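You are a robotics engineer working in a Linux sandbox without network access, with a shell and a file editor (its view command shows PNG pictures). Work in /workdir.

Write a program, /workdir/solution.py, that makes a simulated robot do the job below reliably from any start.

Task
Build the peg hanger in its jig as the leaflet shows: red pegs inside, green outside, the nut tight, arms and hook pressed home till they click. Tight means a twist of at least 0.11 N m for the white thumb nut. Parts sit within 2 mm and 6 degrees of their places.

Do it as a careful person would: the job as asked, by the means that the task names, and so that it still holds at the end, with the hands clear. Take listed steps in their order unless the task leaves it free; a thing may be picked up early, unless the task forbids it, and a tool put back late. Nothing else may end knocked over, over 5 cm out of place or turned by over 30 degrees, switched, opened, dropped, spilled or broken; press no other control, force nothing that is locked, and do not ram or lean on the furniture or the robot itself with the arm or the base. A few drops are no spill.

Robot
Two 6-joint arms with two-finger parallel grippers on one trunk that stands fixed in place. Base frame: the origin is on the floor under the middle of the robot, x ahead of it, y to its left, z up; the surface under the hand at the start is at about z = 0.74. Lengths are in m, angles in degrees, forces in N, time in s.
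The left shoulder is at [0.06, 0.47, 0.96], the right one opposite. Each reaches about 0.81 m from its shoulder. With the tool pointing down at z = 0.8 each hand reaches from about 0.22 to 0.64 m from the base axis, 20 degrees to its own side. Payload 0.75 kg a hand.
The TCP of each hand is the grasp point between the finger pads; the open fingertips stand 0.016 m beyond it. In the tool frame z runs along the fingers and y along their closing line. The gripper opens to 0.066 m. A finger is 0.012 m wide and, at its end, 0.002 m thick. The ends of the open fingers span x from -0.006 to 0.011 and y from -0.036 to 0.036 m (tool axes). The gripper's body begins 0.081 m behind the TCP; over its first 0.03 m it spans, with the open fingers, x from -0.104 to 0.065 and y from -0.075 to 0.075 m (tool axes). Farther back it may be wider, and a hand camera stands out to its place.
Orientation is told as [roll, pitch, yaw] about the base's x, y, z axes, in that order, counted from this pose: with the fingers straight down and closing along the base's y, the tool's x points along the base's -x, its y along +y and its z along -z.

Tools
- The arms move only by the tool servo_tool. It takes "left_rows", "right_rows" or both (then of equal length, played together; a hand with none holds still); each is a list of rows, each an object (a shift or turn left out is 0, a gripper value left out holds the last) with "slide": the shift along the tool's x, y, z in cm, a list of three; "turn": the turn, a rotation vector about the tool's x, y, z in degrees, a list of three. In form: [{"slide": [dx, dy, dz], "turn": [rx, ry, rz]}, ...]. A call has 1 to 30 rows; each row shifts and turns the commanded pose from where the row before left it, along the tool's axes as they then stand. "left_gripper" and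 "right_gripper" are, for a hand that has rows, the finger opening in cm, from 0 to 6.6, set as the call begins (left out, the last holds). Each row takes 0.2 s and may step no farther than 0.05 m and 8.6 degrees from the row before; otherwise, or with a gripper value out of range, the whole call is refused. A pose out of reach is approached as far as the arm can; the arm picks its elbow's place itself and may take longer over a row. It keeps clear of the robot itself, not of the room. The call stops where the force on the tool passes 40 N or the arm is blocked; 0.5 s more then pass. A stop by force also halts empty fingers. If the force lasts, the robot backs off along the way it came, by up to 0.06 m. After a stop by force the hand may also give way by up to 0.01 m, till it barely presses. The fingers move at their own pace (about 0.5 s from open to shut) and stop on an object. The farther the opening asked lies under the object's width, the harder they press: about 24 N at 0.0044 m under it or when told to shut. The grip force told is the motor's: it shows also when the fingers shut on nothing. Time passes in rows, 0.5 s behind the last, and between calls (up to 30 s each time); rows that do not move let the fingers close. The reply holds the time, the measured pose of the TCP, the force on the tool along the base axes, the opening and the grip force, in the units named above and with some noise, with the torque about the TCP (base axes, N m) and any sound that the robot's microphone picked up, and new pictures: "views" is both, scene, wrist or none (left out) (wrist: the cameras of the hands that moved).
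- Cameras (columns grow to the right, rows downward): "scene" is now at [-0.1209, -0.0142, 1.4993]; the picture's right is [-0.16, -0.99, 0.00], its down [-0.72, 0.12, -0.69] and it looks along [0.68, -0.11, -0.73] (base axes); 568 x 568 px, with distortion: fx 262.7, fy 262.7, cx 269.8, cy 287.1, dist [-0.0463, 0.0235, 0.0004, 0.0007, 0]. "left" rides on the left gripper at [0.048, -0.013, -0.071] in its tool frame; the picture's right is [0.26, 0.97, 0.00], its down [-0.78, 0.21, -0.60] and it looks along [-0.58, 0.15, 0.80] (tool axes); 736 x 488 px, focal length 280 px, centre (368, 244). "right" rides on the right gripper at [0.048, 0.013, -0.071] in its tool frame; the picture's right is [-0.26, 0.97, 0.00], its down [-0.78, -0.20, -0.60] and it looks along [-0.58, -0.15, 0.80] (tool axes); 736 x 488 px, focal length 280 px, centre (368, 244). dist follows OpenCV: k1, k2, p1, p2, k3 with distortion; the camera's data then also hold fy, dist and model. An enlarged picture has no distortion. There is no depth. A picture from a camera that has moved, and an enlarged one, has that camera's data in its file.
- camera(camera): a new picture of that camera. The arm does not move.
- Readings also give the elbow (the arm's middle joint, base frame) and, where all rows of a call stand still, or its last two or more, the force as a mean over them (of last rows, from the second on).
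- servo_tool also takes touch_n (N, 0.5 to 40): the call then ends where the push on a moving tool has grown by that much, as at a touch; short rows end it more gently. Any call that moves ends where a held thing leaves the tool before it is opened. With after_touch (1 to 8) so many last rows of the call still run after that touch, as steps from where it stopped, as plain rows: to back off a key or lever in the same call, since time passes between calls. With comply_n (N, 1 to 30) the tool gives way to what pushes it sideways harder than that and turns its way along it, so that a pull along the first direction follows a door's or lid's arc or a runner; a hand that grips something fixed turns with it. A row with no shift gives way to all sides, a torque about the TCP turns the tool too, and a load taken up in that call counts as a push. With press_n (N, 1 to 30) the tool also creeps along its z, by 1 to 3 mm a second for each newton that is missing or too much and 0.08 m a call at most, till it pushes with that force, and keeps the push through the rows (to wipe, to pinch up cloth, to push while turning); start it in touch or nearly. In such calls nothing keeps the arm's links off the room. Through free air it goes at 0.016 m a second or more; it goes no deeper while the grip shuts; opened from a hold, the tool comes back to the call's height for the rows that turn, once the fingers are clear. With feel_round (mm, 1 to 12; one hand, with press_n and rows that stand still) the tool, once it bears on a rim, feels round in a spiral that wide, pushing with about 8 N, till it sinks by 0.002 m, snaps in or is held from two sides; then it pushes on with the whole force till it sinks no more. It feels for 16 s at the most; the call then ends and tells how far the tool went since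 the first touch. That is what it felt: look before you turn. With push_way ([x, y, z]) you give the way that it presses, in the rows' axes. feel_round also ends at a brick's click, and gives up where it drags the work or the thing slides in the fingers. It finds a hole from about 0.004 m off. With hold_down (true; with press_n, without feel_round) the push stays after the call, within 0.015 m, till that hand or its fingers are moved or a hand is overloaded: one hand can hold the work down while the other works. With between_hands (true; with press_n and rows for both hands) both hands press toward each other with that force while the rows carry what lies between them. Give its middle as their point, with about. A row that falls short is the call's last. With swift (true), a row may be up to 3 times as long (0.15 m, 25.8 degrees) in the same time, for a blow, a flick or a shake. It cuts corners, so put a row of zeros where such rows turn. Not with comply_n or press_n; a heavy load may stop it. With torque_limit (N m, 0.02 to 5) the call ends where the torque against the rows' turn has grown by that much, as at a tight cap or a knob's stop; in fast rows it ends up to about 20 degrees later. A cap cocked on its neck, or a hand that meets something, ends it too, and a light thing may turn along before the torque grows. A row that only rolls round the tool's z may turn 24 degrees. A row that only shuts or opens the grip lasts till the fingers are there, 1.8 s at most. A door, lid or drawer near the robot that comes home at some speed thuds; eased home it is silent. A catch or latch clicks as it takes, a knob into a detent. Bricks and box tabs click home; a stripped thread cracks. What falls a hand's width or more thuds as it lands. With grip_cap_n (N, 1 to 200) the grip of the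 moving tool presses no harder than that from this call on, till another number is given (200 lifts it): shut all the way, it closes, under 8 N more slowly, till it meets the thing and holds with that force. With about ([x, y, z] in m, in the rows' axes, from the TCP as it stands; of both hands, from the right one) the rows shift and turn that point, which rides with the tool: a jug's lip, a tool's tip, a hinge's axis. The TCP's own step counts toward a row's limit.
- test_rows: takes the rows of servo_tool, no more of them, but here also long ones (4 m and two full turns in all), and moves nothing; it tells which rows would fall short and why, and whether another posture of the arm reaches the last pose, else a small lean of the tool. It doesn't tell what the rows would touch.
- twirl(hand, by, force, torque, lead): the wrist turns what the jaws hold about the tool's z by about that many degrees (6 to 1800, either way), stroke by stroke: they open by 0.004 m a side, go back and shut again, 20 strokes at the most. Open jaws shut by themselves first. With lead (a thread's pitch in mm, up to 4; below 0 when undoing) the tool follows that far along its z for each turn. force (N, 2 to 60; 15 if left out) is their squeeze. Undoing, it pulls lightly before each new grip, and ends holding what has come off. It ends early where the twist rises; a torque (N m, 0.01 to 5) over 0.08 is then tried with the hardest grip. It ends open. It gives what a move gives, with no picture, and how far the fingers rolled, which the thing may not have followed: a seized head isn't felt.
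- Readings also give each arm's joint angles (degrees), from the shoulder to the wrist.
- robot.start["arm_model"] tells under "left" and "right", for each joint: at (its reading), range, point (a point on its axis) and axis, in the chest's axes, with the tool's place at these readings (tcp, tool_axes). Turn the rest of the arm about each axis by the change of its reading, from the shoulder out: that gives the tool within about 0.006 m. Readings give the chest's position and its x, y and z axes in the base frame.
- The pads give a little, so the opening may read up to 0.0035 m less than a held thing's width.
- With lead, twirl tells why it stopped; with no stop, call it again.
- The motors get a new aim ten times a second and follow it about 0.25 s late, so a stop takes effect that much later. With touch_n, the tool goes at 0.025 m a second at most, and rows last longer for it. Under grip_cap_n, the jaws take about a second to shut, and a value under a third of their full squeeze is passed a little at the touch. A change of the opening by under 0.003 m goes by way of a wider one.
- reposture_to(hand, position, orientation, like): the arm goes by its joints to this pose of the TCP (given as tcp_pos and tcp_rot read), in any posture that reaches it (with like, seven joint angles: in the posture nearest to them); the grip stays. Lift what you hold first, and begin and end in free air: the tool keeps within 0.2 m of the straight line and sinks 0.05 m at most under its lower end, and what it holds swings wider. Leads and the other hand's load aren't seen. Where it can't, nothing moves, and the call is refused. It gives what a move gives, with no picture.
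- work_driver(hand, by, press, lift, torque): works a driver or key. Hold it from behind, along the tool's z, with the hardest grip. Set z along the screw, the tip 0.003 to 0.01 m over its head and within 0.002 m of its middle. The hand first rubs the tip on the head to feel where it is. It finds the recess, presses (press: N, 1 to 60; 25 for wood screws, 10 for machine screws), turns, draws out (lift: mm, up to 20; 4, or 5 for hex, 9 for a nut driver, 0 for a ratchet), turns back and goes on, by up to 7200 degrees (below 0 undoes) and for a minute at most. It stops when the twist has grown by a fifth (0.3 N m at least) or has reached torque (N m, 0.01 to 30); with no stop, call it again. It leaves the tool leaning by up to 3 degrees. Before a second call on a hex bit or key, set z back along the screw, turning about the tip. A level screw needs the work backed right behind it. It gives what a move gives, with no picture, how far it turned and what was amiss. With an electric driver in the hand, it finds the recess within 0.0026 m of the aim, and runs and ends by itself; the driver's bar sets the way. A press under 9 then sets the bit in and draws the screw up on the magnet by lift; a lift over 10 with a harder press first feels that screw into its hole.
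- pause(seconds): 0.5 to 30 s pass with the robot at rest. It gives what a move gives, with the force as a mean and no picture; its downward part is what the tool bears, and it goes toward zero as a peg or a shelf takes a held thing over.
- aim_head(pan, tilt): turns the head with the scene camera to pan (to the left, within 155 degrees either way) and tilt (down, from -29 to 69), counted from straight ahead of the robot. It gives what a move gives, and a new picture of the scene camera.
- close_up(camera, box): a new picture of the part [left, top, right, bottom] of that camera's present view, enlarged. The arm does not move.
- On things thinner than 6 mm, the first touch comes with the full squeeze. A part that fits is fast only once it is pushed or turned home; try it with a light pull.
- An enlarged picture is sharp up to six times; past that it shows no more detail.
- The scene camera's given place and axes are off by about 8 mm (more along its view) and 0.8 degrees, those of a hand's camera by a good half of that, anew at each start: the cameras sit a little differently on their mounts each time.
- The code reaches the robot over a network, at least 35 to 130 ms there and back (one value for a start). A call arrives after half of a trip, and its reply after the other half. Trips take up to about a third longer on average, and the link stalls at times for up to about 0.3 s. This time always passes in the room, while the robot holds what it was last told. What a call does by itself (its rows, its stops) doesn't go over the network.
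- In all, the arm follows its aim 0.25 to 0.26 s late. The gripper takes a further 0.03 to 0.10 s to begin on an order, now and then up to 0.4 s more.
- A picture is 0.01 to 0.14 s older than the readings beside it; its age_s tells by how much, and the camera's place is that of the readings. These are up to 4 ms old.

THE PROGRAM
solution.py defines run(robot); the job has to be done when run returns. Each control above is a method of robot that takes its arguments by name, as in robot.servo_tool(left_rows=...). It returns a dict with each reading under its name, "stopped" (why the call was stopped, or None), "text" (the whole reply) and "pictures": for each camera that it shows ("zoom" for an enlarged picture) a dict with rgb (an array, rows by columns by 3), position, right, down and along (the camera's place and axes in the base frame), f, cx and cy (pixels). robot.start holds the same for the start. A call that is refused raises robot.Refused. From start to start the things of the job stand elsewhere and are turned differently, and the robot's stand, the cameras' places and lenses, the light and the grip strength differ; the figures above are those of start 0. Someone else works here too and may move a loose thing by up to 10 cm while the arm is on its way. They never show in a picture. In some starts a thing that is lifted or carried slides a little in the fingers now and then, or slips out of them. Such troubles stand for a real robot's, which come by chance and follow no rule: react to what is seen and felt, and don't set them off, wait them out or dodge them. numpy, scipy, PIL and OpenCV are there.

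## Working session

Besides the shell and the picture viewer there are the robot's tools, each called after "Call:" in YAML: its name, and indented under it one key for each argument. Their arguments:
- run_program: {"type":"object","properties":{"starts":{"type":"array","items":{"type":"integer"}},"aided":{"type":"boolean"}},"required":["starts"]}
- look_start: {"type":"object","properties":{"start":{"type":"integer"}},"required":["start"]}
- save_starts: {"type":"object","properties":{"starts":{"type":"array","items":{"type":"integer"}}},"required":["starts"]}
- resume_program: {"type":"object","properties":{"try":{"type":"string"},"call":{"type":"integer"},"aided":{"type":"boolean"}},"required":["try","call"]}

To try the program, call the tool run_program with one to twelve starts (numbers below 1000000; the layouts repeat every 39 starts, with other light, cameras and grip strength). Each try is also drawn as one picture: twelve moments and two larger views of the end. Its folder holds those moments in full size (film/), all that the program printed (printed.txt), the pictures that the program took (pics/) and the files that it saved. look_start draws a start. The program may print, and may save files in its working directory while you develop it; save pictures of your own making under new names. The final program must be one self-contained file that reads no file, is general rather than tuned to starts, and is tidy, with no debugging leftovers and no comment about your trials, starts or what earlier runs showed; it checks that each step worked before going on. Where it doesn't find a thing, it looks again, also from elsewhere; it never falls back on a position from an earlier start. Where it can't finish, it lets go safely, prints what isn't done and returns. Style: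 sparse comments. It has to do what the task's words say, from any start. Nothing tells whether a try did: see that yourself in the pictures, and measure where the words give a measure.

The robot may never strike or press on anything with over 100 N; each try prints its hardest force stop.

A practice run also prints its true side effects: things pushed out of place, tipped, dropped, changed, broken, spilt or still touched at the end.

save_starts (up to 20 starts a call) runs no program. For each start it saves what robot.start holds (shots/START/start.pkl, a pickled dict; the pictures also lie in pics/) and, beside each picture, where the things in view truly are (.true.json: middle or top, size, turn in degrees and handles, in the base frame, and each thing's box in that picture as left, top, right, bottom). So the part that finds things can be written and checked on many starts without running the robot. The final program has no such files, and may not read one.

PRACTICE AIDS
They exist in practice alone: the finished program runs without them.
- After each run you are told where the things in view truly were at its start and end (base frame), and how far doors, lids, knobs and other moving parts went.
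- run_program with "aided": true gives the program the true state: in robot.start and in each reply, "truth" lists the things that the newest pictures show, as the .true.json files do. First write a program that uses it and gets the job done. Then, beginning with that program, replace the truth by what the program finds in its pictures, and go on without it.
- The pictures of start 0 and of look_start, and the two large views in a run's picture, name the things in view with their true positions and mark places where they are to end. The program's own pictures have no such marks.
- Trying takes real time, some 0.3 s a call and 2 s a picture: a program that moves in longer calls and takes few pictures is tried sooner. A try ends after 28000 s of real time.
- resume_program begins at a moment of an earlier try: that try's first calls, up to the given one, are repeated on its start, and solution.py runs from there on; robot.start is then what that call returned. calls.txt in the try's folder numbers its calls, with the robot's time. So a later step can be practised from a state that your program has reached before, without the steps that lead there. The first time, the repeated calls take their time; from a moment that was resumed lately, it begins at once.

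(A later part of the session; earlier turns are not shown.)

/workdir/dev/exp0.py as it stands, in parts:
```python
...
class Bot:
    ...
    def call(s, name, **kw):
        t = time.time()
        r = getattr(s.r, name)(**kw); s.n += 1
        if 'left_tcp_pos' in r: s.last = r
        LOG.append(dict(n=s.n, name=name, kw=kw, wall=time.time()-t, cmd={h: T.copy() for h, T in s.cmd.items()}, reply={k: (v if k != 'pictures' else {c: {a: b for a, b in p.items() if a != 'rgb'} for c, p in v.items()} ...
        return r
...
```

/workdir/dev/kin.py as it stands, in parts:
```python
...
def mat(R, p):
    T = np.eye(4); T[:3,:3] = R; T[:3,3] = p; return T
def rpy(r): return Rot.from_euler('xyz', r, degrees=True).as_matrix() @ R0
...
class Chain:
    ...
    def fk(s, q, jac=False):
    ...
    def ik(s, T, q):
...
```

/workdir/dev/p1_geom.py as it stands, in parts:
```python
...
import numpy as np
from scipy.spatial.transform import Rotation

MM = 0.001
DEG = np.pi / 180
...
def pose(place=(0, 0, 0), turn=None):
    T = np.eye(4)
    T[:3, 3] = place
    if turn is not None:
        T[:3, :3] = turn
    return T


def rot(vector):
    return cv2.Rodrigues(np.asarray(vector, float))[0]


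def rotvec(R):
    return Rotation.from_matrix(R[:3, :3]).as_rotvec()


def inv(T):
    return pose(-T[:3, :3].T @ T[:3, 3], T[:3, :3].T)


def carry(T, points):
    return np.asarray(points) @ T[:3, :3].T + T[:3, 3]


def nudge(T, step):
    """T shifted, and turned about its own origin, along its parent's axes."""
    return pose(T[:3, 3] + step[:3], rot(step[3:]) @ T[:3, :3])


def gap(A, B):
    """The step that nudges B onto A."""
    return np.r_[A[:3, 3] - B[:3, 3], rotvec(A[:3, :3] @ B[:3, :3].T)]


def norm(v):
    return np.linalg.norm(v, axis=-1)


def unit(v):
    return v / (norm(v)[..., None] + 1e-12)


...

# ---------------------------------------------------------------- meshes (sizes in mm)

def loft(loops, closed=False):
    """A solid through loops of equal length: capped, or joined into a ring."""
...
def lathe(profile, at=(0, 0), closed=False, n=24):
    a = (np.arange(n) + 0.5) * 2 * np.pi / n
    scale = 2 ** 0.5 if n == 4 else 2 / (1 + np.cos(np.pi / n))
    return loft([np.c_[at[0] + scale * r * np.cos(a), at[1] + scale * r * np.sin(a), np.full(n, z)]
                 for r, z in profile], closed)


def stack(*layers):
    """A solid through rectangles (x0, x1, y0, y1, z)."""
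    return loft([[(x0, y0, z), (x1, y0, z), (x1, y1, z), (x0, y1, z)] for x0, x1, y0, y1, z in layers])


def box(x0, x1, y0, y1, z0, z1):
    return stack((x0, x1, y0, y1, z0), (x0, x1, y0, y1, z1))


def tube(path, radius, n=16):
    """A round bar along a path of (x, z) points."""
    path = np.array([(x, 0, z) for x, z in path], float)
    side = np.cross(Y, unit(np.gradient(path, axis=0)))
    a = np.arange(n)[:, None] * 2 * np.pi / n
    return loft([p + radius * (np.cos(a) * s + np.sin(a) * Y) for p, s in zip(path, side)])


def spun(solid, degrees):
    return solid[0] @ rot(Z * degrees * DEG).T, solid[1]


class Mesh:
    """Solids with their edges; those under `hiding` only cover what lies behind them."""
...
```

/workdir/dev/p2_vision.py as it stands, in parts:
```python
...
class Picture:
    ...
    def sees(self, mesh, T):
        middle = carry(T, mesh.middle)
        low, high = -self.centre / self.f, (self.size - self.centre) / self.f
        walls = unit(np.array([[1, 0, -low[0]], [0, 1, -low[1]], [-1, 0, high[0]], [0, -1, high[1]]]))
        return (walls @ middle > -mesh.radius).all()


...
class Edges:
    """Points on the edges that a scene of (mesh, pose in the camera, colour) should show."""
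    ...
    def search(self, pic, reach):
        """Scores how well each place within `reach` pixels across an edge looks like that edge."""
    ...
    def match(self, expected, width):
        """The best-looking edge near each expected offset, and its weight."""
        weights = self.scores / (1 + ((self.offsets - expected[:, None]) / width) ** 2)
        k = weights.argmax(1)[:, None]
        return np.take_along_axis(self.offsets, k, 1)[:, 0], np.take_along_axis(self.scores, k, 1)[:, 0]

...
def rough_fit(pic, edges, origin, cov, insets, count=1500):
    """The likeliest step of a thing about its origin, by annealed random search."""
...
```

View /workdir/tmp/a.png

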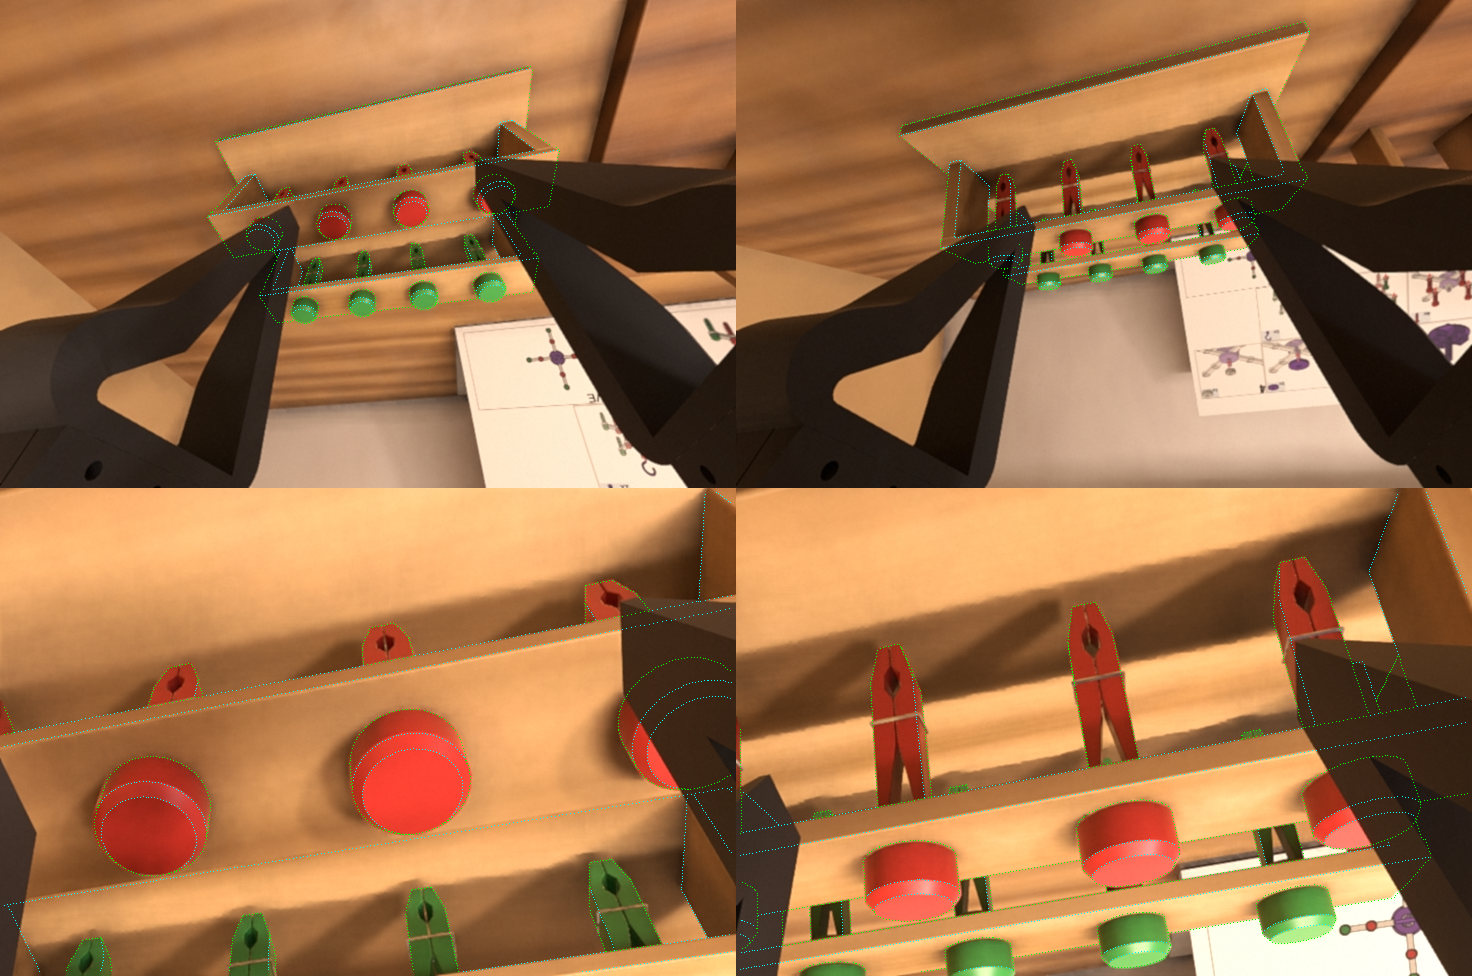

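```bash
cd /workdir/dev; cat > an5.py <<'E'
exec(open('p1_geom.py').read())
import pickle
from kin import Chain,rpy,J,mat
np.set_printoptions(precision=3,suppress=True,linewidth=200)
for s in (1,7,12,15):
    L=pickle.load(open('../runs/004_start%d/log.pkl'%s,'rb')); S=pickle.load(open('../shots/%d/start.pkl'%s,'rb'))
    if s==1: print(S['arm_model']['right']); print(list(S)); print(L[5]['reply']['text'])
    C=Chain(S['arm_model']['right'],S['chest position']); U=[];Tq=[];G=[];G2=[];wt=[]
    for i,e in enumerate(L):
        if e['name']!='servo_tool' or 'right_rows' not in e['kw']: continue
        r=e['reply']; q0=np.radians(np.array(r['right_joint angles'])[J])
        if any('out of reach' in k for k in r): print('rebased',i); break
        q=C.ik(mat(rpy(r['right_tcp_rot']),r['right_tcp_pos']),q0); qc=C.ik(e['cmd']['right'],q0); T,Jm=C.fk(q,True)
        U.append(qc-q); Tq.append(Jm.T@np.r_[r.get('right_mean force',r['right_ft_force']),r['right_ft_torque']]); G.append(Jm[2]+np.cross(Jm[3:].T,-0.1*T[:3,2])[:,2]); wt.append(1 if len(e['kw']['right_rows'])>1 else 0.3)
    U,Tq,G,wt=map(np.array,(U,Tq,G,wt))
    for j in range(6):
        A=np.c_[Tq[:,j],G[:,j]]; c=np.linalg.lstsq(A*wt[:,None],U[:,j]*wt,rcond=None)[0]; res=(U[:,j]-A@c)/DEG
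        print(s,j+1,'K',round(1/c[0],1),'sag',round(c[1],4),'res deg',res.std().round(3),res[wt==1].std().round(3),'u sd',(U[:,j].std()/DEG).round(2),'mean',res.mean().round(2),'tau',np.percentile(Tq[:,j],[3,97]))
E
python3 an5.py
```

```text
{'at': [-31.82, 1.75, 0.0, 89.61, -0.13, 90.28, -31.67], 'range': [[-175.0, 175.0], [-104.0, 70.0], [0.0, 0.0], [2.0, 178.0], [-175.0, 175.0], [-105.0, 126.0], [-175.0, 175.0]], 'point': [[0.06, -0.47, -0.0481], [0.06, -0.47, 0.0], [0.06, -0.47, 0.0], [0.1184, -0.5062, 0.298], [0.2883, -0.6116, 0.2933], [0.3732, -0.6643, 0.2909], [0.3705, -0.6629, 0.1862]], 'axis': [[0.0, 0.0, 1.0], [0.5272, 0.8497, 0.0], [0.0, 0.0, 0.0], [0.5272, 0.8497, 0.0], [0.8495, -0.5271, -0.0238], [0.5272, 0.8498, -0.0022], [-0.0256, 0.0133, -0.9996]], 'slides': [False, False, False, False, False, False, False], 'tcp': [0.3682, -0.6617, 0.0912], 'tool_axes': [[-0.9997, 0.0033, 0.0249], [0.0036, 0.9999, 0.0132], [-0.0248, 0.0132, -0.9996]]}
['stopped', 'text', 'time', 'left_tcp_pos', 'left_tcp_rot', 'left_ft_force', 'left_ft_torque', 'left_width', 'left_finger_force', 'left_joint angles', 'left_elbow', 'right_tcp_pos', 'right_tcp_rot', 'right_ft_force', 'right_ft_torque', 'right_width', 'right_finger_force', 'right_joint angles', 'right_elbow', 'chest position', 'chest axes', 'head pan, tilt', 'pictures', 'arm_model']
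2.30 times; it has an f, cx and cy of its own
1 1 K -124.2 sag 0.0 res deg 0.205 0.308 u sd 0.2 mean -0.01 tau [-0.641  0.47 ]
1 2 K 2187.9 sag 0.0286 res deg 0.437 0.757 u sd 0.45 mean 0.08 tau [-0.922  1.205]
1 3 K -263.5 sag 0.0081 res deg 0.373 0.603 u sd 0.36 mean -0.05 tau [-2.089  2.108]
1 4 K -30.3 sag -0.7937 res deg 0.312 0.537 u sd 0.15 mean 0.74 tau [-0.231  0.133]
1 5 K 1184.3 sag 0.041 res deg 0.299 0.366 u sd 0.28 mean -0.0 tau [-1.651  1.453]
1 6 K -8.2 sag 174.7191 res deg 0.278 0.335 u sd 0.31 mean -0.1 tau [-0.088  0.079]
7 1 K -157.8 sag 0.0 res deg 0.179 0.267 u sd 0.18 mean 0.09 tau [-0.552  0.473]
7 2 K 250.6 sag 0.0319 res deg 0.424 0.663 u sd 0.41 mean 0.15 tau [-0.927  1.09 ]
7 3 K -419.5 sag -0.0042 res deg 0.392 0.615 u sd 0.39 mean -0.12 tau [-1.781  2.296]
7 4 K -318.2 sag -0.8843 res deg 0.262 0.552 u sd 0.14 mean 0.78 tau [-0.222  0.179]
7 5 K -1207.6 sag 0.2441 res deg 0.298 0.411 u sd 0.31 mean 0.03 tau [-1.435  1.723]
7 6 K -7.5 sag 380.4902 res deg 0.311 0.391 u sd 0.3 mean -0.0 tau [-0.077  0.069]
12 1 K -114.7 sag 0.0 res deg 0.206 0.238 u sd 0.2 mean -0.0 tau [-0.63   0.506]
12 2 K 862.0 sag 0.0227 res deg 0.407 0.637 u sd 0.41 mean 0.09 tau [-0.953  1.126]
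12 3 K -504.0 sag 0.0256 res deg 0.275 0.472 u sd 0.29 mean -0.08 tau [-2.032  2.257]
12 4 K -61.8 sag -0.8197 res deg 0.264 0.492 u sd 0.15 mean 0.75 tau [-0.223  0.196]
12 5 K -936.0 sag -0.0003 res deg 0.263 0.302 u sd 0.28 mean 0.07 tau [-1.421  1.434]
12 6 K -13.0 sag 111.6138 res deg 0.245 0.395 u sd 0.26 mean -0.06 tau [-0.077  0.084]
15 1 K -133.4 sag 0.0 res deg 0.175 0.204 u sd 0.17 mean 0.01 tau [-0.525  0.506]
15 2 K 1010.4 sag 0.0274 res deg 0.401 0.658 u sd 0.41 mean 0.07 tau [-0.993  0.992]
15 3 K -487.8 sag 0.0017 res deg 0.287 0.375 u sd 0.3 mean 0.0 tau [-2.099  2.024]
15 4 K 61.8 sag -0.9663 res deg 0.29 0.514 u sd 0.16 mean 0.74 tau [-0.221  0.209]
15 5 K -606.3 sag 0.1201 res deg 0.238 0.29 u sd 0.25 mean -0.12 tau [-1.403  1.408]
15 6 K -7.6 sag -279.9681 res deg 0.312 0.316 u sd 0.31 mean -0.0 tau [-0.085  0.082]
```

```bash
cd /workdir/dev; cat > an5.py <<'E'
exec(open('p1_geom.py').read())
import pickle
from kin import Chain,rpy,J,mat
from scipy.optimize import least_squares
np.set_printoptions(precision=2,suppress=True,linewidth=200)
for s in (1,7,12,15):
    L=pickle.load(open('../runs/004_start%d/log.pkl'%s,'rb')); S=pickle.load(open('../shots/%d/start.pkl'%s,'rb'))
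    C=Chain(S['arm_model']['right'],S['chest position']); D=[]
    T0=mat(rpy(S['right_tcp_rot']),S['right_tcp_pos'])
    for i,e in enumerate(L):
        if e['name']!='servo_tool' or 'right_rows' not in e['kw']: continue
        r=e['reply']; q0=np.radians(np.array(r['right_joint angles'])[J])
        if len(e['kw']['right_rows'])==1 and i%4: continue
        q=C.ik(mat(rpy(r['right_tcp_rot']),r['right_tcp_pos']),q0); T,Jm=C.fk(q,True)
        D.append((q,e['cmd']['right'],Jm.T@np.r_[r['right_ft_force'],r['right_ft_torque']],Jm[2]+np.cross(Jm[3:].T,-0.1*T[:3,2])[:,2],len(e['kw']['right_rows']),q0))
    def res(x,full=False):
        Xf=nudge(T0,x[:6])@inv(T0)
        U=np.array([C.ik(Xf@c,q)-q for q,c,t,g,n,_ in D]); Tq=np.array([d[2] for d in D]); G=np.array([d[3] for d in D])
        R=(U-Tq*x[6:12]-G*np.r_[0,x[12:16],0])/DEG
        if full: return U/DEG,Tq,R
        return (R*np.array([1 if d[4]>1 else 0.5 for d in D])[:,None]).ravel()
    x=least_squares(res,np.zeros(16),x_scale=0.01).x; U,Tq,R=res(x,True)
    print(s,S['right_tcp_rot'],'X',x[:3]*1e3,x[3:6]/DEG,'K',1/x[6:12],'sag',x[12:]*100,'res',R.std(0))
    if s==1:
        for d,u,t in zip(D,U,Tq):
            if d[4]>1: print(d[5]/DEG,(d[0]-d[5])/DEG,'u',u,'tau',t)
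E
python3 an5.py; python3 -c "
import pickle
L=pickle.load(open('../runs/004_start1/log.pkl','rb')); print(L[3]['reply']['text'])"
```

```text
1 [0.8, 1.4, -0.2] X [ 0.16 -1.81  8.38] [-0.44 -1.27  0.02] K [-164.17  643.42 -247.19 -162.79  921.88   -9.92] sag [ 5.32  1.61 25.89 -3.27] res [0.21 0.49 0.39 0.13 0.29 0.22]
[32.6  9.2 90.6 -0.6 80.9 32.4] [ 0.04  0.01  0.07  0.01 -0.01 -0.02] u [ 0.43 -0.4  -1.49 -0.46  0.34  0.77] tau [ 0.13  0.25  1.71  0.02  1.07 -0.1 ]
[ 35.9  15.  112.6  -1.4  52.4 -52.6] [-0.05  0.05  0.01 -0.01  0.02  0.05] u [ 0.16 -0.75  0.24 -0.03 -0.31 -0.63] tau [-0.13 -0.54 -0.72  0.01 -0.2   0.08]
[ 35.9  15.1 112.6  -1.4  52.4 -52.8] [-0.05 -0.05  0.09 -0.01 -0.06  0.06] u [ 0.16 -0.75  0.17 -0.03 -0.23 -0.44] tau [-0.35 -0.44 -0.42 -0.1  -0.07  0.03]
[ 35.9  15.1 112.7  -1.4  52.3 -52.8] [-0.02 -0.01 -0.03 -0.01  0.02 -0.01] u [ 0.13 -0.79  0.18 -0.03 -0.21 -0.36] tau [-0.49 -0.47 -0.32 -0.15  0.04  0.04]
[ 35.9  15.1 112.7  -1.4  52.2 -52.8] [-0.01 -0.07  0.06  0.01 -0.05 -0.01] u [ 0.12 -0.74  0.09 -0.05 -0.04 -0.37] tau [-0.12 -0.56 -0.34 -0.01  0.04  0.04]
[ 35.9  15.1 112.9  -1.4  52.  -52.8] [-0.01 -0.06  0.02  0.01 -0.02 -0.01] u [ 0.12 -0.75 -0.07 -0.05  0.13 -0.37] tau [-0.23 -0.38 -0.24  0.    0.06  0.07]
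[ 35.9  15.1 112.9  -1.4  52.  -52.8] [ 0.01 -0.06  0.07  0.01 -0.07  0.01] u [ 0.1  -0.74 -0.12 -0.05  0.18 -0.39] tau [ 0.   -0.34 -0.46  0.06 -0.12  0.05]
[33.5 10.6 90.  -1.1 81.1 32.6] [ 0.02 -0.04 -0.03  0.02  0.04  0.04] u [-0.45 -1.76 -0.79  0.03  0.08  0.52] tau [ 0.18  0.69  0.67 -0.01  0.07 -0.09]
[33.4 41.4 50.6 -1.1 88.9 33.3] [-0.06 -0.05  0.19  0.06 -0.08  0.02] u [ 0.37 -1.3  -0.12 -0.01 -0.33  0.34] tau [-0.31  1.09  2.3  -0.11  1.66 -0.05]
[ 35.8  43.2  50.  -12.9  71.7  37.9] [0.   0.04 0.04 0.   0.02 0.02] u [ 0.12 -1.7   0.3  -0.41 -0.37  0.27] tau [-0.02 -0.49 -0.17 -0.04  0.12 -0.05]
[ 30.3  48.8  39.5  16.1  82.4 -60.5] [ 0.03 -0.03  0.06 -0.03 -0.08  0.03] u [-0.46 -0.37 -2.15  0.26  1.06 -0.3 ] tau [0.78 1.08 2.16 0.02 1.88 0.07]
[  33.8   47.7   41.6   -0.9   92.6 -115.7] [ 0.05  0.01  0.06 -0.1  -0.01 -0.03] u [ 0.14 -3.19  0.86 -0.12 -0.46 -0.39] tau [-0.32 -0.94 -2.64 -0.06 -2.38  0.08]
[  35.9   43.7   49.    -1.1   89.2 -143.4] [ 0.01  0.09 -0.03 -0.02  0.06 -0.02] u [ 0.13 -2.79  0.07 -0.01 -0.1  -0.59] tau [ 0.09 -0.33 -2.19  0.08 -2.04  0.06]
[ 31.4  38.2  58.5  -1.1  85.  -59.3] [-0.03 -0.03 -0.03 -0.04  0.07 -0.05] u [-0.41 -2.52 -0.04  0.07  0.01  0.33] tau [ 0.41 -0.39 -2.02  0.13 -1.63 -0.09]
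[29.8 44.9 44.4 -1.1 91.5 88.9] [ 0.03 -0.01 -0.06  0.03  0.04  0.07] u [-0.49 -1.71  0.49  0.11 -0.45  0.29] tau [ 0.05  0.38  1.24  0.05  1.14 -0.07]
[ 35.4  14.3 104.5  -5.3  38.1   9. ] [ 0.03 -0.03 -0.04 -0.07  0.03  0.08] u [ 0.19 -2.3   0.26 -0.1  -0.34 -0.18] tau [ 0.08  0.92 -0.7   0.05 -0.62  0.04]
[47.6 30.  66.4 -8.6 78.  48.6] [ 0.03  0.01 -0.04  0.03 -0.02 -0.02] u [ 0.33 -0.96 -1.22 -0.2   0.7   0.46] tau [-0.19  0.87  2.08 -0.03  1.32 -0.09]
[ 24.6  13.   96.3   3.6  62.7 -27.1] [ 0.02 -0.    0.11  0.05 -0.   -0.04] u [-0.69 -2.37  0.45  0.24 -0.07 -0.59] tau [-0.11  0.01 -1.6   0.02 -1.06  0.05]
[33.9 35.1 64.6 -3.3 71.3 14. ] [ 0.02  0.06  0.01 -0.08  0.09  0.09] u [ 0.06 -1.36 -0.35 -0.25  0.09  0.59] tau [ 0.09  1.18  2.36  0.12  1.44 -0.05]
[49.4 22.8 78.2 -1.3 80.5 48.8] [-0.06 -0.03  0.02 -0.01  0.03 -0.07] u [ 0.22 -2.   -0.26  0.08  0.27  0.97] tau [-0.01  0.1  -1.56 -0.14 -1.32 -0.08]
[ 49.4  22.6  78.6  -1.3  80.6 -39.8] [ 0.02 -0.06  0.1  -0.01 -0.    0.01] u [ 0.15 -1.79 -0.72  0.01  0.2  -0.5 ] tau [-0.35  1.01  1.07 -0.05  0.29  0.08]
7 [0.8, 1.3, -0.1] X [ 1.87 -1.53  8.13] [-0.15 -1.69 -0.1 ] K [ -275.05   347.14  -335.21  -938.04 -1716.39   -11.57] sag [ 5.21  4.67 26.82  5.67] res [0.17 0.45 0.38 0.11 0.31 0.22]
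12 [0.8, 1.3, -0.1] X [-0.65 -2.05  7.79] [-0.47 -1.08  0.02] K [ -267.63   661.4   -453.24   336.28 -1120.56   -15.58] sag [ 4.92  1.45 15.92  1.26] res [0.19 0.44 0.3  0.13 0.26 0.2 ]
15 [0.7, 1.3, -0.1] X [-0.39 -1.71  8.62] [-0.43 -1.13 -0.03] K [-310.95  386.91 -460.   -183.33 -585.4   -11.05] sag [ 5.12  1.36 11.41 -5.65] res [0.17 0.45 0.29 0.13 0.24 0.21]
time: 8.6
left_tcp_pos: [0.3563, 0.2471, 0.9746]
left_tcp_rot: [-0.1, -0.2, -0.2]
left_ft_force: [-0.4, 0.2, 1.2]
left_mean force: [-0.64, -0.18, 1.36]
left_ft_torque: [0.02, 0.02, 0.06]
left_width: 0.066
left_finger_force: 0.1
left_joint angles: [37.0, 4.1, 0.0, 101.4, 0.0, 74.2, 36.8]
left_elbow: [0.1249, 0.421, 1.2551]
right_tcp_pos: [0.3642, -0.2548, 0.8509]
right_tcp_rot: [-0.6, 0.9, 89.4]
right_ft_force: [0.9, -0.4, 1.1]
right_mean force: [0.81, 0.36, 1.65]
right_ft_torque: [0.01, 0.04, -0.03]
right_width: 0.066
right_finger_force: 0.0
right_joint angles: [35.9, 15.1, 0.0, 112.6, -1.4, 52.4, -52.8]
right_elbow: [0.1701, -0.3911, 1.2342]
right joints allow a turn about the tool's z of: [220.0, -120.0]
chest position: [0.0001, 0.0001, 0.96]
chest axes: [[1.0, 0.0, 0.0], [0.0, 1.0, 0.0], [0.0, 0.0, 1.0]]
head pan, tilt: [-8.6, 45.3]
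```

```bash
cd /workdir/dev; python3 - <<'E'
s=open('p1_geom.py').read()
s=s.replace("from scipy.spatial.transform import Rotation\n","from scipy.linalg import block_diag\nfrom scipy.spatial import ConvexHull\nfrom scipy.spatial.transform import Rotation\n")
s=s.replace('''

# ---------------------------------------------------------------- meshes''','''

def raised(T, height):
    return pose(Z * height) @ T


def between(a, b):
    """The shortest turn that takes direction a to direction b."""
    axis = np.cross(a, b)
    if norm(axis) < 1e-6:
        axis = 1e-9 * np.cross(a, np.eye(3)[abs(a).argmin()])
    return rot(axis / norm(axis) * np.arctan2(norm(axis), a @ b))


def slant(a, b=Z):
    return np.arccos(np.clip(a @ b, -1, 1))


def lever(p):
    """Maps a step about the point p to the same step about the origin."""
    return np.block([[np.eye(3), np.cross(np.eye(3), p)], [np.zeros((3, 3)), np.eye(3)]])


def spread(shift, turn):
    """The covariance of a step, from its deviations in mm and degrees."""
    return np.diag(np.r_[np.ones(3) * shift * MM, np.ones(3) * turn * DEG] ** 2)


# ---------------------------------------------------------------- meshes''')
s=s.rstrip('\n')+'''
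        self.blocks = []
        for p in points:
            low, high = p.min(0), p.max(0)
            middle, half = (low + high) / 2, (high - low) / 2
            self.blocks.append((middle, half, half[0] * (norm((p - middle)[:, :2]).max() < 1.1 * half[:2].min())))
        self.skin = self.dotted(0.006)

    def dotted(self, spacing):
        """Points spread over the surface."""
        corners = self.points[self.faces]
        area = norm(np.cross(corners[:, 1] - corners[:, 0], corners[:, 2] - corners[:, 0]))
        corners = np.repeat(corners, np.minimum(np.ceil(2 * area / spacing ** 2), 200).astype(int), 0)
        shares = np.random.default_rng(0).dirichlet([0.5] * 3, len(corners))
        points = np.vstack([self.points, (corners * shares[..., None]).sum(1)])
        return points[np.unique(np.floor(points / spacing), axis=0, return_index=True)[1]]

    def distance(self, points):
        """From each point to the nearest of the boxes and cylinders that hold the solids."""
        middle, half, rounding = map(np.array, zip(*self.blocks))
        out = abs(points[:, None] - middle) - half
        side = out[..., :2] + rounding[:, None]
        side = norm(np.maximum(side, 0)) + np.minimum(side.max(-1), 0) - rounding
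        up = out[..., 2]
        return (np.hypot(np.maximum(side, 0), np.maximum(up, 0)) + np.minimum(np.maximum(side, up), 0)).min(1)
'''
open('p1_geom.py','w').write(s)
E
cat > p3_things.py <<'E'


# ---------------------------------------------------------------- the things

def ring(x):
    return lathe([(11.5, 0), (11.5, 9), (9, 9), (7.7, 7.7), (7.7, 0)], (x, 0), True)


def around(solid):
    return [spun(solid, angle) for angle in (0, 90, 180, 270)]


def finger(side, width):
    def layer(x0, x1, inner, outer, z):
        return x0, x1, side * (width / 2 + inner), side * (width / 2 + outer), z

    waist = layer(-18, 17.5, 4.55, 22, -30)
    bulge = loft([[(17.8 + 9.8 * np.cos(a), side * (width / 2 + y), -49.6 + 9.8 * np.sin(a))
                   for a in np.arange(12) * np.pi / 6] for y in (6.6, 25.6)])
    return (stack(layer(-1.8, 8.2, 0, 1.65, 16), waist), bulge, stack(waist, layer(-26, 22, 7, 26, -57)),
            stack(layer(-17, 19, 7, 26, -57), layer(-17, 19, 9, 26, -81)))


@lru_cache(maxsize=99)
def fingers(width):
    left, right = finger(1, width), finger(-1, width)
    return Mesh(left[0], right[0], hiding=left[1:] + right[1:])


LOOP = np.linspace(-55, 200, 22) * DEG
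SOCKET = lathe([(10.4, -12.5), (10.4, 0), (7.9, 0), (6.7, -1.4), (6.7, -12.5)], (20, 0), True, 4)

HUB = Mesh(lathe([(33, -15.4), (33, -12.5)], n=40), *around(SOCKET), lathe([(5.9, -12.5), (5.9, 45.5), (4.45, 48)]))
JIG = Mesh(box(-120, 120, -120, 120, -91, -74.5), box(-30, 30, -30, 30, -74.5, -16),
           *around(box(94, 102, -11.7, 11.7, -74.5, -0.5)))
BOARD = Mesh(box(-125, 125, -130, 130, -9, 0), box(58.5, 66.5, -120, 120, 0, 11.5),
             *[lathe([(10.2, 0), (10.2, 4.6), (7.4, 4.6), (7.4, 0)], (-16, y), True, 4) for y in (-90, -30, 30, 90)])
RACK = Mesh(box(-100, 100, -120, 120, -75, -67),
            *[box(x - 18, x + 18, *span) for x in (-50, 30)
              for span in ((-110, 110, -6, 0), (-110, -100, -67, -6), (100, 110, -67, -6))])
ARM = Mesh(box(-6.3, 42.5, -6.3, 6.3, 0, 9), box(61.5, 94.5, -6.3, 6.3, 0, 9), ring(52), ring(104),
           box(-6.3, 6.3, -6.3, 6.3, -12, 0))
DISC = Mesh(lathe([(6.3, 0), (27.3, 0), (27.3, 9), (24, 10.5), (6.3, 11)], closed=True, n=40))
NUT = Mesh(lathe([(6.3, 0), (13.3, 0), (13.3, 12.7), (6.3, 12.7)], closed=True))
PEG = Mesh(lathe([(10.9, 0), (10.9, 9.5), (9, 12)]),
           stack((-4.2, 4.2, -2.9, 2.9, -58), (-4.2, 4.2, -5.5, 5.5, -47.6), (-4.2, 4.2, -5.7, 5.7, 0)))
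HOOK = Mesh(lathe([(9.5, 0), (9.5, 20.3), (4.5, 26.6)]), lathe([(3.65, 26), (3.65, 35.4)], n=16),
            tube([(0, 34), (0, 35.4), (4, 42), *zip(22 * np.cos(LOOP), 66.7 + 22 * np.sin(LOOP))], 3.65))
PALM = Mesh(box(-30, 30, -75, 75, -111, -81), box(22, 65, -24, 24, -92, -60), box(-104, -30, -23, 23, -135, -81),
            box(-32, 32, -30, 30, -225, -111))
GROUND = Mesh(box(200, 1000, -1000, 1000, -40, 0), box(-300, 215, -700, 700, -40, 92))
E
cat > p4_belief.py <<'E'


# ---------------------------------------------------------------- what is known

class Belief:
    """One Gaussian over the errors of all frames: joints, cameras and things."""

    def __init__(self):
        self.frames, self.cov = [], np.zeros((0, 0))

    def add(self, frame, cov):
        self.frames.append(frame)
        self.cov = block_diag(self.cov, cov)
        return slice(len(self.cov) - 6, len(self.cov))

    def sway(self, frame):
        G = np.zeros((6, len(self.cov)))
        while frame is not None:
            G[:, frame.slot] = frame.basis()
            frame = frame.parent
        return G

    def relative(self, frame, viewer):
        """The frame as the viewer has it, and how each error would nudge that pose."""
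        back = inv(viewer.world)
        axes = block_diag(back[:3, :3], back[:3, :3])
        return back @ frame.world, axes @ lever(-frame.world[:3, 3]) @ (self.sway(frame) - self.sway(viewer))

    def correct(self, step):
        for frame in self.frames:
            frame.correct(step[frame.slot])

    def learn(self, G, information, pull, noise):
        cross = self.cov @ G.T
        gain = cross @ np.linalg.inv(np.eye(len(G)) + information @ (G @ cross + noise))
        self.correct(gain @ pull)
        self.cov -= gain @ information @ cross.T
        self.cov = (self.cov + self.cov.T) / 2


class Frame:
    def __init__(self, belief, parent, local, cov):
        self.belief, self.parent, self.local = belief, parent, local
        self.slot = belief.add(self, cov)

    @property
    def world(self):
        return self.local if self.parent is None else self.parent.world @ self.local

    @property
    def place(self):
        return self.world[:3, 3]

    def basis(self):
        R = np.eye(3) if self.parent is None else self.parent.world[:3, :3]
        return lever(self.place) @ block_diag(R, R)

    def correct(self, step):
        self.local = nudge(self.local, step)

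    def doubt(self, cov, keep=1.0):
        self.belief.cov[self.slot] *= keep
        self.belief.cov[:, self.slot] *= keep
        self.belief.cov[self.slot, self.slot] += cov

    def put(self, parent, local, cov):
        self.parent, self.local = parent, local
        self.doubt(cov, 0.0)

    def hand_to(self, parent, cov):
        local, G = self.belief.relative(self, parent)
        F = np.eye(len(self.belief.cov))
        F[self.slot] = G
        self.belief.cov = F @ self.belief.cov @ F.T
        self.parent, self.local = parent, local
        self.doubt(cov)


class Body(Frame):
    def __init__(self, name, mesh, colour, parent, local, cov):
        super().__init__(parent.belief, parent, local, cov)
        self.name, self.mesh, self.colour = name, mesh, colour


class Joints(Frame):
    """An arm, whose errors are the offsets of its joint readings."""

    def __init__(self, belief, model, chest):
        used = [i for i, axis in enumerate(model['axis']) if any(axis)]
        self.used = used
        self.at, self.limits = np.array(model['at'])[used] * DEG, np.array(model['range'])[used] * DEG
        self.pivots, self.axes = np.array(model['point'])[used] + chest, unit(np.array(model['axis'])[used])
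        u, _, v = np.linalg.svd(np.array(model['tool_axes']).T)
        self.end = pose(np.array(model['tcp']) + chest, u @ v)
        self.shoulder = self.pivots[1]
        self.wrist = carry(inv(self.end), self.pivots[4])
        self.span = norm(self.pivots[2] - self.pivots[1]) + norm(self.pivots[4] - self.pivots[2])
        self.q, self.offsets = self.at.copy(), np.zeros(6)
        super().__init__(belief, None, self.end, np.diag(np.array([1, 0.5, 0.7, 2, 2, 2]) * DEG) ** 2)

    def forward(self, q):
        """The tool's pose, and its step for each joint's turn."""
        T, axes, pivots = np.eye(4), np.zeros((6, 3)), np.zeros((6, 3))
        for i, (axis, pivot) in enumerate(zip(self.axes, self.pivots)):
            axes[i], pivots[i] = T[:3, :3] @ axis, carry(T, pivot)
            R = rot(axis * (q[i] - self.at[i]))
            T = T @ pose(pivot - R @ pivot, R)
        T = T @ self.end
        return T, np.vstack([np.cross(axes, T[:3, 3] - pivots).T, axes.T])

    def inverse(self, T, q):
        for _ in range(40):
            now, J = self.forward(q)
            step = np.linalg.solve(J.T @ J + 1e-6 * np.eye(6), J.T @ gap(T, now))
            q = q + step / max(1, abs(step).max() / 0.4)
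            q[2] = max(q[2], self.limits[2, 0] + 0.1)
            if abs(step).max() < 1e-5:
                break
        return q

    def basis(self):
        return lever(self.place) @ self.jacobian

    def correct(self, step):
        self.offsets = self.offsets + step
        self.local, self.jacobian = self.forward(self.q + self.offsets)


def track(pic, camera, body, bodies):
    """Fits the body's edges in the picture and learns from it. Gives the share that fit; None if it is out of sight."""
    belief = body.belief
    T, G = belief.relative(body, camera)
    if not pic.sees(body.mesh, T):
        return None
    sight = carry(T, body.mesh.middle)
    noise = spread(0.12, 0.12) + block_diag(np.outer(sight, sight) * 0.003 ** 2, np.zeros((3, 3)))
    cov = G @ belief.cov @ G.T + noise
    share = belief.cov @ G.T @ np.linalg.inv(cov)
    back = inv(camera.world)
    others = [b for b in bodies if b is not body and pic.sees(b.mesh, back @ b.world)]
    others = [(b, *belief.relative(b, camera)) for b in others]

    def outline(step):
        scene = [(b.mesh, nudge(U, H @ share @ step), b.colour) for b, U, H in others]
        edges = Edges(pic, [(body.mesh, nudge(T, step), body.colour), *scene], [0],
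                      np.clip(pic.f * body.mesh.radius / norm(sight) / 14, 2.5, 7))
        slopes = edges.slopes(pic)
        swell = np.where(edges.colours[0] == body.colour, 1, -1) * edges.outline
        return edges, np.c_[slopes, np.cross(edges.points - T[:3, 3] - step[:3], slopes), swell]

    x = np.zeros(7)
    edges, J = outline(x[:6])
    if edges.outline.sum() < 15:
        return None
    vague = np.sqrt(np.mean((J[:, :6] @ cov * J[:, :6]).sum(1)))
    if vague > 2:
        x[:6] = rough_fit(pic, edges, T[:3, 3], cov, [w for w in (12, 8, 6, 4) if w < vague] + [3, 2.5, 2])
        edges, J = outline(x[:6])
    prior = np.linalg.inv(block_diag(cov, 0.4 ** 2))
    for n, reach in enumerate((7, 4)):
        if n:
            edges, J = outline(x[:6])
        if edges.outline.sum() < 15:
            return None
        edges.search(pic, reach)
        sigma = np.hypot(0.45, 0.15 * MM * pic.f / edges.points[:, 2])
        start = np.r_[x[:6], 0]
        for width in np.geomspace(reach, 1.5, 4):
            expected = J @ (x - start)
            offsets, scores = edges.match(expected, width)
            weights = scores / (1 + ((offsets - expected) / (width * np.maximum(sigma, 1))) ** 2) ** 2
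            weights *= min(1, 50 / (weights.sum() + 1e-9)) / sigma ** 2
            information, pull = J.T * weights @ J, J.T * weights @ (offsets + J @ start)
            x = np.linalg.solve(information + prior, pull)
    fit = np.mean(((abs(offsets - J @ (x - start)) < 2.5 * sigma) & (scores > 0.25))[edges.outline])
    if fit < 0.5 or x @ prior @ x > 60:
        return min(fit, 0.49)
    swell = information[:6, 6] / (information[6, 6] + prior[6, 6])
    belief.learn(G, information[:6, :6] - np.outer(swell, information[6, :6]), pull[:6] - swell * pull[6], noise)
    return fit
E
sed -i '1i from functools import lru_cache\n' p1_geom.py; head -8 p1_geom.py
```

```text
from functools import lru_cache

import cv2
import numpy as np
from scipy.linalg import block_diag
from scipy.spatial import ConvexHull
from scipy.spatial.transform import Rotation
```

```bash
cd /workdir/dev; python3 - <<'E'
s=open('p4_belief.py').read()
a=s.index("class Joints"); b=s.index("def track")
s=s[:a]+'''class Joints(Frame):
    """An arm, whose errors are the offsets of its joint readings."""

    def __init__(self, belief, model, chest):
        used = [i for i, axis in enumerate(model['axis']) if any(axis)]
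        self.at, self.limits = np.array(model['at'])[used] * DEG, np.array(model['range'])[used] * DEG
        self.pivots, self.axes = np.array(model['point'])[used] + chest, unit(np.array(model['axis'])[used])
        u, _, v = np.linalg.svd(np.array(model['tool_axes']).T)
        self.end = pose(np.array(model['tcp']) + chest, u @ v)
        self.shoulder, self.wrist = self.pivots[1], carry(inv(self.end), self.pivots[4])
        self.links = norm(np.diff(self.pivots[[1, 2, 4]], axis=0))
        self.zero = np.zeros(6)
        self.zero = self.at - self.guess(self.end)[0]
        self.q, self.offsets = self.at.copy(), np.zeros(6)
        super().__init__(belief, None, self.end, np.diag(np.array([1, 0.5, 0.7, 2, 2, 2]) * DEG) ** 2)

    def forward(self, q):
        """The tool's pose, and its step for each joint's turn."""
        T, axes, pivots = np.eye(4), np.zeros((6, 3)), np.zeros((6, 3))
        for i, (axis, pivot) in enumerate(zip(self.axes, self.pivots)):
            axes[i], pivots[i] = T[:3, :3] @ axis, carry(T, pivot)
            R = rot(axis * (q[i] - self.at[i]))
            T = T @ pose(pivot - R @ pivot, R)
        T = T @ self.end
        return T, np.vstack([np.cross(axes, T[:3, 3] - pivots).T, axes.T])

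    def guess(self, T):
        """Near joint angles for one tool pose or many, and the reach that is left."""
        def angle(a, b, axis):
            return np.arctan2((np.cross(a, b) * axis).sum(-1), (a * b).sum(-1))

        out = T[..., :3, 3] + T[..., :3, :3] @ self.wrist - self.shoulder
        length, (upper, lower) = norm(out), self.links
        left = unit(np.cross(Z, out))
        rise = np.arcsin(out[..., 2] / length)
        first = np.arccos(np.clip((length ** 2 + upper ** 2 - lower ** 2) / (2 * length * upper), -1, 1))
        second = np.arccos(np.clip((length ** 2 + lower ** 2 - upper ** 2) / (2 * length * lower), -1, 1))
        forearm = np.cross(left, Z) * np.cos(rise - second)[..., None] + Z * np.sin(rise - second)[..., None]
        y, z = T[..., :3, 1], T[..., :3, 2]
        hinge = unit(np.cross(forearm, z))
        q = [angle(Y, left, Z), -rise - first, first + second,
             angle(left, hinge, forearm), angle(forearm, z, hinge), angle(hinge, y, z)]
        return np.stack(q, -1) + self.zero, upper + lower - length

    def within_reach(self, T, spare):
        out = carry(T, self.wrist) - self.shoulder
        room = np.sqrt((self.links.sum() - spare) ** 2 - out[2] ** 2) - norm(out[:2])
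        return pose(unit(out * [1, 1, 0]) * min(room, 0)) @ T

    def inverse(self, T):
        q = self.guess(T)[0]
        for _ in range(5):
            now, J = self.forward(q)
            q = q + np.linalg.solve(J.T @ J + 1e-6 * np.eye(6), J.T @ gap(T, now))
        return q

    def basis(self):
        return lever(self.place) @ self.jacobian

    def correct(self, step):
        self.offsets = self.offsets + step
        self.local, self.jacobian = self.forward(self.q + self.offsets)


'''+s[b:]
open('p4_belief.py','w').write(s)
E
cat > p5_hand.py <<'E'


# ---------------------------------------------------------------- the hands

OPEN = 66
SAG = np.array([0, 0.05, 0.02, 0.1, 0.0, 0])
LAG = np.array([0.3, 0.7, 0.45, 0.1, 0.15, 0.45]) * DEG
STIFFNESS = np.array([43, 265, 227, 10.4, 37, 10.4])
STILL = {'slide': [0, 0, 0], 'turn': [0, 0, 0]}


def tool_turn(roll, pitch, yaw):
    return Rotation.from_euler('xyz', [roll, pitch, yaw], degrees=True).as_matrix() @ np.diag([-1.0, 1.0, -1.0])


def rows_between(A, B, pace):
    turn, shift = rotvec(A[:3, :3].T @ B[:3, :3]), B[:3, 3] - A[:3, 3]
    n = int(max(norm(shift) / pace, norm(turn) / (8 * DEG))) + 1
    return [{'slide': (shift @ A[:3, :3] @ rot(turn * i / n) * 100 / n).tolist(), 'turn': (turn / n / DEG).tolist()}
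            for i in range(n)]


@lru_cache(maxsize=99)
def gripper_points(width):
    """Points on the gripper, and the room that each should have."""
    points = np.vstack([fingers(width).skin, PALM.dotted(0.014)])
    return points, np.minimum(0.001 + 0.09 * (0.016 - points[:, 2]), 0.01)


class Hand:
    """Moves the true tool, allowing for the offsets, sag and friction of its joints."""

    def __init__(self, name, start, belief, call):
        self.name, self.call = name, call
        self.joints = Joints(belief, start['arm_model'][name], start['chest position'])
        self.tool = Body('fingers', None, BLACK, self.joints, np.eye(4), spread(1, 0.3))
        self.palm = Body('palm', PALM, BLACK, self.tool, np.eye(4), spread(0, 0))
        self.read(start)
        self.mount = inv(self.reading) @ Picture(start['pictures'][name]).told
        self.camera = Frame(belief, self.tool, self.mount, spread(7, 0.5))
        self.aim = self.joints.q + self.sag(self.joints.q)
        self.held = None

    def read(self, reply):
        self.width = reply[self.name + '_width'] / MM
        self.force = np.array(reply.get(self.name + '_mean force', reply[self.name + '_ft_force']))
        self.tool.mesh = fingers(round(self.width, 1))
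        self.sense(pose(reply[self.name + '_tcp_pos'], tool_turn(*reply[self.name + '_tcp_rot'])))

    def sense(self, reading):
        self.reading, q = reading, self.joints.inverse(reading)
        keep = np.exp(-0.003 - norm((q - self.joints.q) * [4, 4, 3, 2, 2, 1]))
        self.tool.correct((keep - 1) * gap(self.tool.local, np.eye(4)))
        self.tool.doubt((1 - keep ** 2) * spread(0.8, 0.25), keep)
        self.joints.q = q
        self.joints.correct(0)

    def sag(self, q):
        T, J = self.joints.forward(q)
        return -SAG * (J[2] + np.cross(J[3:].T, -0.1 * T[:3, 2])[:, 2]) * [0, -1, -1, -1, -1, 0]

    def angles(self, T):
        """The readings at which the tool is truly at T."""
        return self.joints.inverse(self.joints.within_reach(T @ inv(self.tool.local), 0.002)) - self.joints.offsets

    def strain(self, T):
        """How awkward tool poses are for the arm; infinite beyond its limits."""
        q, spare = self.joints.guess(T)
        read = q - self.joints.offsets
        margin = np.minimum(read - self.joints.limits[:, 0], self.joints.limits[:, 1] - read) / DEG
        short = np.stack([(0.034 - spare) / 0.009, (7 - margin[..., 1]) / 1.6, (28 - margin[..., 5]) / 7,
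                          (abs(q[..., 3]) / DEG - 40) / 12, (30 - q[..., 4] / DEG) / 5], -1)
        lean = np.arccos(np.clip(-T[..., 2, 2], -1, 1)) / (25 * DEG)
        return np.where(short.max(-1) < 3.2, (np.maximum(short, 0) ** 2).sum(-1) + lean ** 2, np.inf)

    def send(self, aims, grip=None, pace=0.04, rest=0, **options):
        rows, T = [], self.joints.forward(self.aim)[0]
        for aim in aims:
            self.aim = np.clip(aim, self.joints.limits[:, 0] + 0.01, self.joints.limits[:, 1] - 0.01)
            self.aim[2] = max(self.aim[2], self.joints.zero[2] + 7 * DEG)
            T, last = self.joints.forward(self.aim)[0], T
            rows += rows_between(last, T, pace)
        rows += [STILL] * rest
        if grip is not None:
            options[self.name + '_gripper'] = float(np.clip(grip, 0, OPEN)) / 10
        for i in range(0, len(rows), 30):
            reply = self.call('servo_tool', **{self.name + '_rows': rows[i:i + 30]}, **options)
            if reply['stopped'] or 'out of reach' in reply['text']:
                self.aim = self.joints.q + self.sag(self.joints.q)
            if reply['stopped']:
                break
        return reply

    def move(self, *poses, free=True, **options):
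        """Along straight lines through the poses. In free air the outcome also shows where the aim stands."""
        start = self.joints.q
        path = [self.angles(T) for T in poses]
        ways = np.tanh(np.diff([start, *path], axis=0) / (0.5 * DEG))
        reply = self.send([q + self.sag(q) + LAG * way for q, way in zip(path, ways)], **options)
        if free:
            rest = self.joints.q + self.sag(self.joints.q)
            lag = self.aim - rest
            lag += 0.6 * ways[-1] ** 4 * (LAG * ways[-1] - lag)
            self.aim = rest + np.clip(lag, -2 * LAG - 0.3 * DEG, 2 * LAG + 0.3 * DEG)
        return reply

    def miss(self, goal, point):
        """The step to the goal, about a point that rides with the tool."""
        return gap(goal @ pose(point), self.tool.world @ pose(point))

    def trim(self, step, point):
        """A small step, made mostly by the joints that stick least."""
        J = lever(-carry(self.tool.world, point)) @ self.joints.basis()
        weights = 1 / np.r_[[0.4 * MM] * 3, [1.0 * DEG] * 3] ** 2
        shy = 1 / (np.array([0.2, 0.2, 1.5, 4, 4, 4]) * DEG) ** 2
        turn = np.linalg.solve(J.T * weights @ J + np.diag(shy), J.T * weights @ step)
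        return self.send([self.aim + turn * [1.3, 1.3, 1.1, 0.9, 0.8, 1.2]])

    def settle(self, goal, point=np.zeros(3), across=1.0, up=1.5, turn=2.0, tries=7):
        for _ in range(tries):
            step = self.miss(goal, point)
            if norm(step[:2]) < across * MM and abs(step[2]) < up * MM and norm(step[3:]) < turn * DEG:
                return True
            if norm(step[:3]) > 6 * MM or norm(step[3:]) > 3 * DEG:
                self.move(goal)
            else:
                self.trim(step, point)
        return False

    def push(self, goal, force, point=np.zeros(3), **options):
        """Aims so far beyond the goal that the soft joints press on the point with that force."""
        q = self.angles(goal)
        T, J = self.joints.forward(q + self.joints.offsets)
        torques = (lever(T[:3, 3] - carry(T, point)) @ J)[:3].T @ force
        return self.send([q + self.sag(q) + torques / STIFFNESS + LAG * np.tanh(torques / 1.5)], **options)

    def grip(self, width, rest=2, **options):
        return self.send([], grip=width, rest=rest, **options)
E
python3 - <<'E'
s=open('/workdir/dev/p5_hand.py').read()
s=s.replace("return -SAG * (J[2] + np.cross(J[3:].T, -0.1 * T[:3, 2])[:, 2]) * [0, -1, -1, -1, -1, 0]","return SAG * (J[2] + np.cross(J[3:].T, -0.1 * T[:3, 2])[:, 2])")
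open('/workdir/dev/p5_hand.py','w').write(s)
E
python3 - <<'E'
import pickle
S=pickle.load(open('/workdir/shots/3/start.pkl','rb')); print({k:v for k,v in S['pictures']['scene'].items() if k!='rgb'})
import json
for s in range(20):
    S=pickle.load(open('/workdir/shots/%d/start.pkl'%s,'rb')); print(s,S['left_tcp_pos'],S['right_tcp_pos'],S['head pan, tilt'],S['arm_model']['right']['point'][1],S['pictures']['right']['f'],S['chest position'])
E
```

```text
{'position': array([-0.1256, -0.0076,  1.4915]), 'right': array([-0.0932, -0.9956,  0.    ]), 'down': array([-0.7827,  0.0733, -0.6181]), 'along': array([ 0.6154, -0.0576, -0.7861]), 'f': 260.1, 'cx': 269.8, 'cy': 287.1, 'fy': 260.0, 'dist': array([-0.0463,  0.0235,  0.0004,  0.0007,  0.    ]), 'model': 'radial', 'age_s': 0.035}
0 [0.4328, 0.3423, 1.0583] [0.37, -0.6565, 1.0157] [-9.3, 46.5] [0.06, -0.47, 0.0] 279.9 [0.0, 0.0001, 0.9602]
1 [0.326, 0.2629, 1.0809] [0.3682, -0.6615, 1.0512] [-8.6, 45.3] [0.06, -0.47, 0.0] 279.9 [0.0001, 0.0001, 0.96]
2 [0.4425, 0.3129, 1.0266] [0.3734, -0.654, 1.0551] [-7.4, 44.2] [0.06, -0.47, 0.0] 279.9 [-0.0001, -0.0, 0.9598]
3 [0.2899, 0.2045, 1.143] [0.2812, -0.0639, 1.0861] [-5.3, 51.8] [0.06, -0.47, 0.0] 279.9 [-0.0, -0.0, 0.96]
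4 [0.3657, 0.2021, 1.0264] [0.3362, -0.1062, 1.0257] [-12.1, 46.7] [0.06, -0.47, 0.0] 279.9 [0.0001, 0.0001, 0.96]
5 [0.3624, 0.2982, 1.1019] [0.339, -0.0949, 1.0248] [-5.0, 35.9] [0.06, -0.47, 0.0] 279.9 [0.0, 0.0, 0.9599]
6 [0.3648, 0.2036, 1.0265] [0.3687, -0.6591, 1.0161] [-6.9, 46.9] [0.06, -0.47, 0.0] 279.9 [-0.0001, 0.0001, 0.9601]
7 [0.3255, 0.2636, 1.1174] [0.3693, -0.6584, 1.0168] [-7.6, 54.9] [0.06, -0.47, 0.0] 279.9 [-0.0002, 0.0001, 0.9602]
8 [0.2982, 0.1913, 1.1167] [0.373, -0.6545, 1.0551] [-4.5, 40.8] [0.06, -0.47, 0.0] 279.9 [-0.0001, -0.0001, 0.9599]
9 [0.3506, 0.229, 1.078] [0.3695, -0.6602, 1.0472] [-11.0, 53.6] [0.06, -0.47, 0.0] 279.9 [-0.0, 0.0001, 0.9601]
10 [0.2874, 0.208, 1.1361] [0.3765, -0.6481, 1.0521] [-11.6, 50.5] [0.06, -0.47, 0.0] 279.9 [0.0, -0.0002, 0.9602]
11 [0.3818, 0.254, 1.0663] [0.3706, -0.6593, 1.0717] [-8.0, 55.0] [0.06, -0.47, 0.0] 279.9 [-0.0, -0.0, 0.9601]
12 [0.3437, 0.2392, 1.0696] [0.3704, -0.6588, 1.0652] [-16.1, 40.3] [0.06, -0.47, 0.0] 279.9 [0.0, -0.0, 0.9601]
13 [0.4083, 0.2878, 1.06] [0.3706, -0.6564, 1.0155] [-7.0, 41.3] [0.06, -0.47, 0.0] 279.9 [-0.0001, -0.0, 0.9598]
14 [0.2863, 0.2093, 1.1293] [0.3412, -0.0889, 1.0254] [-9.7, 52.2] [0.06, -0.47, 0.0] 279.9 [-0.0001, 0.0, 0.96]
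15 [0.3326, 0.2543, 1.0511] [0.3693, -0.6606, 1.0649] [-5.8, 47.8] [0.06, -0.47, 0.0] 279.9 [-0.0, 0.0001, 0.96]
16 [0.2748, 0.2244, 1.1328] [0.3728, -0.6534, 1.0394] [-9.4, 43.1] [0.06, -0.47, 0.0] 279.9 [0.0001, -0.0001, 0.96]
17 [0.3088, 0.1738, 1.0532] [0.3702, -0.6588, 1.0473] [-4.7, 49.7] [0.06, -0.47, 0.0] 279.9 [-0.0, 0.0001, 0.9598]
18 [0.3544, 0.2217, 1.0684] [0.2827, -0.0569, 1.0807] [-15.3, 49.7] [0.06, -0.47, 0.0] 279.9 [0.0, 0.0001, 0.96]
19 [0.2771, 0.2212, 1.146] [0.3702, -0.6562, 1.0159] [-2.7, 45.5] [0.06, -0.47, 0.0] 279.9 [-0.0, 0.0, 0.9601]
```

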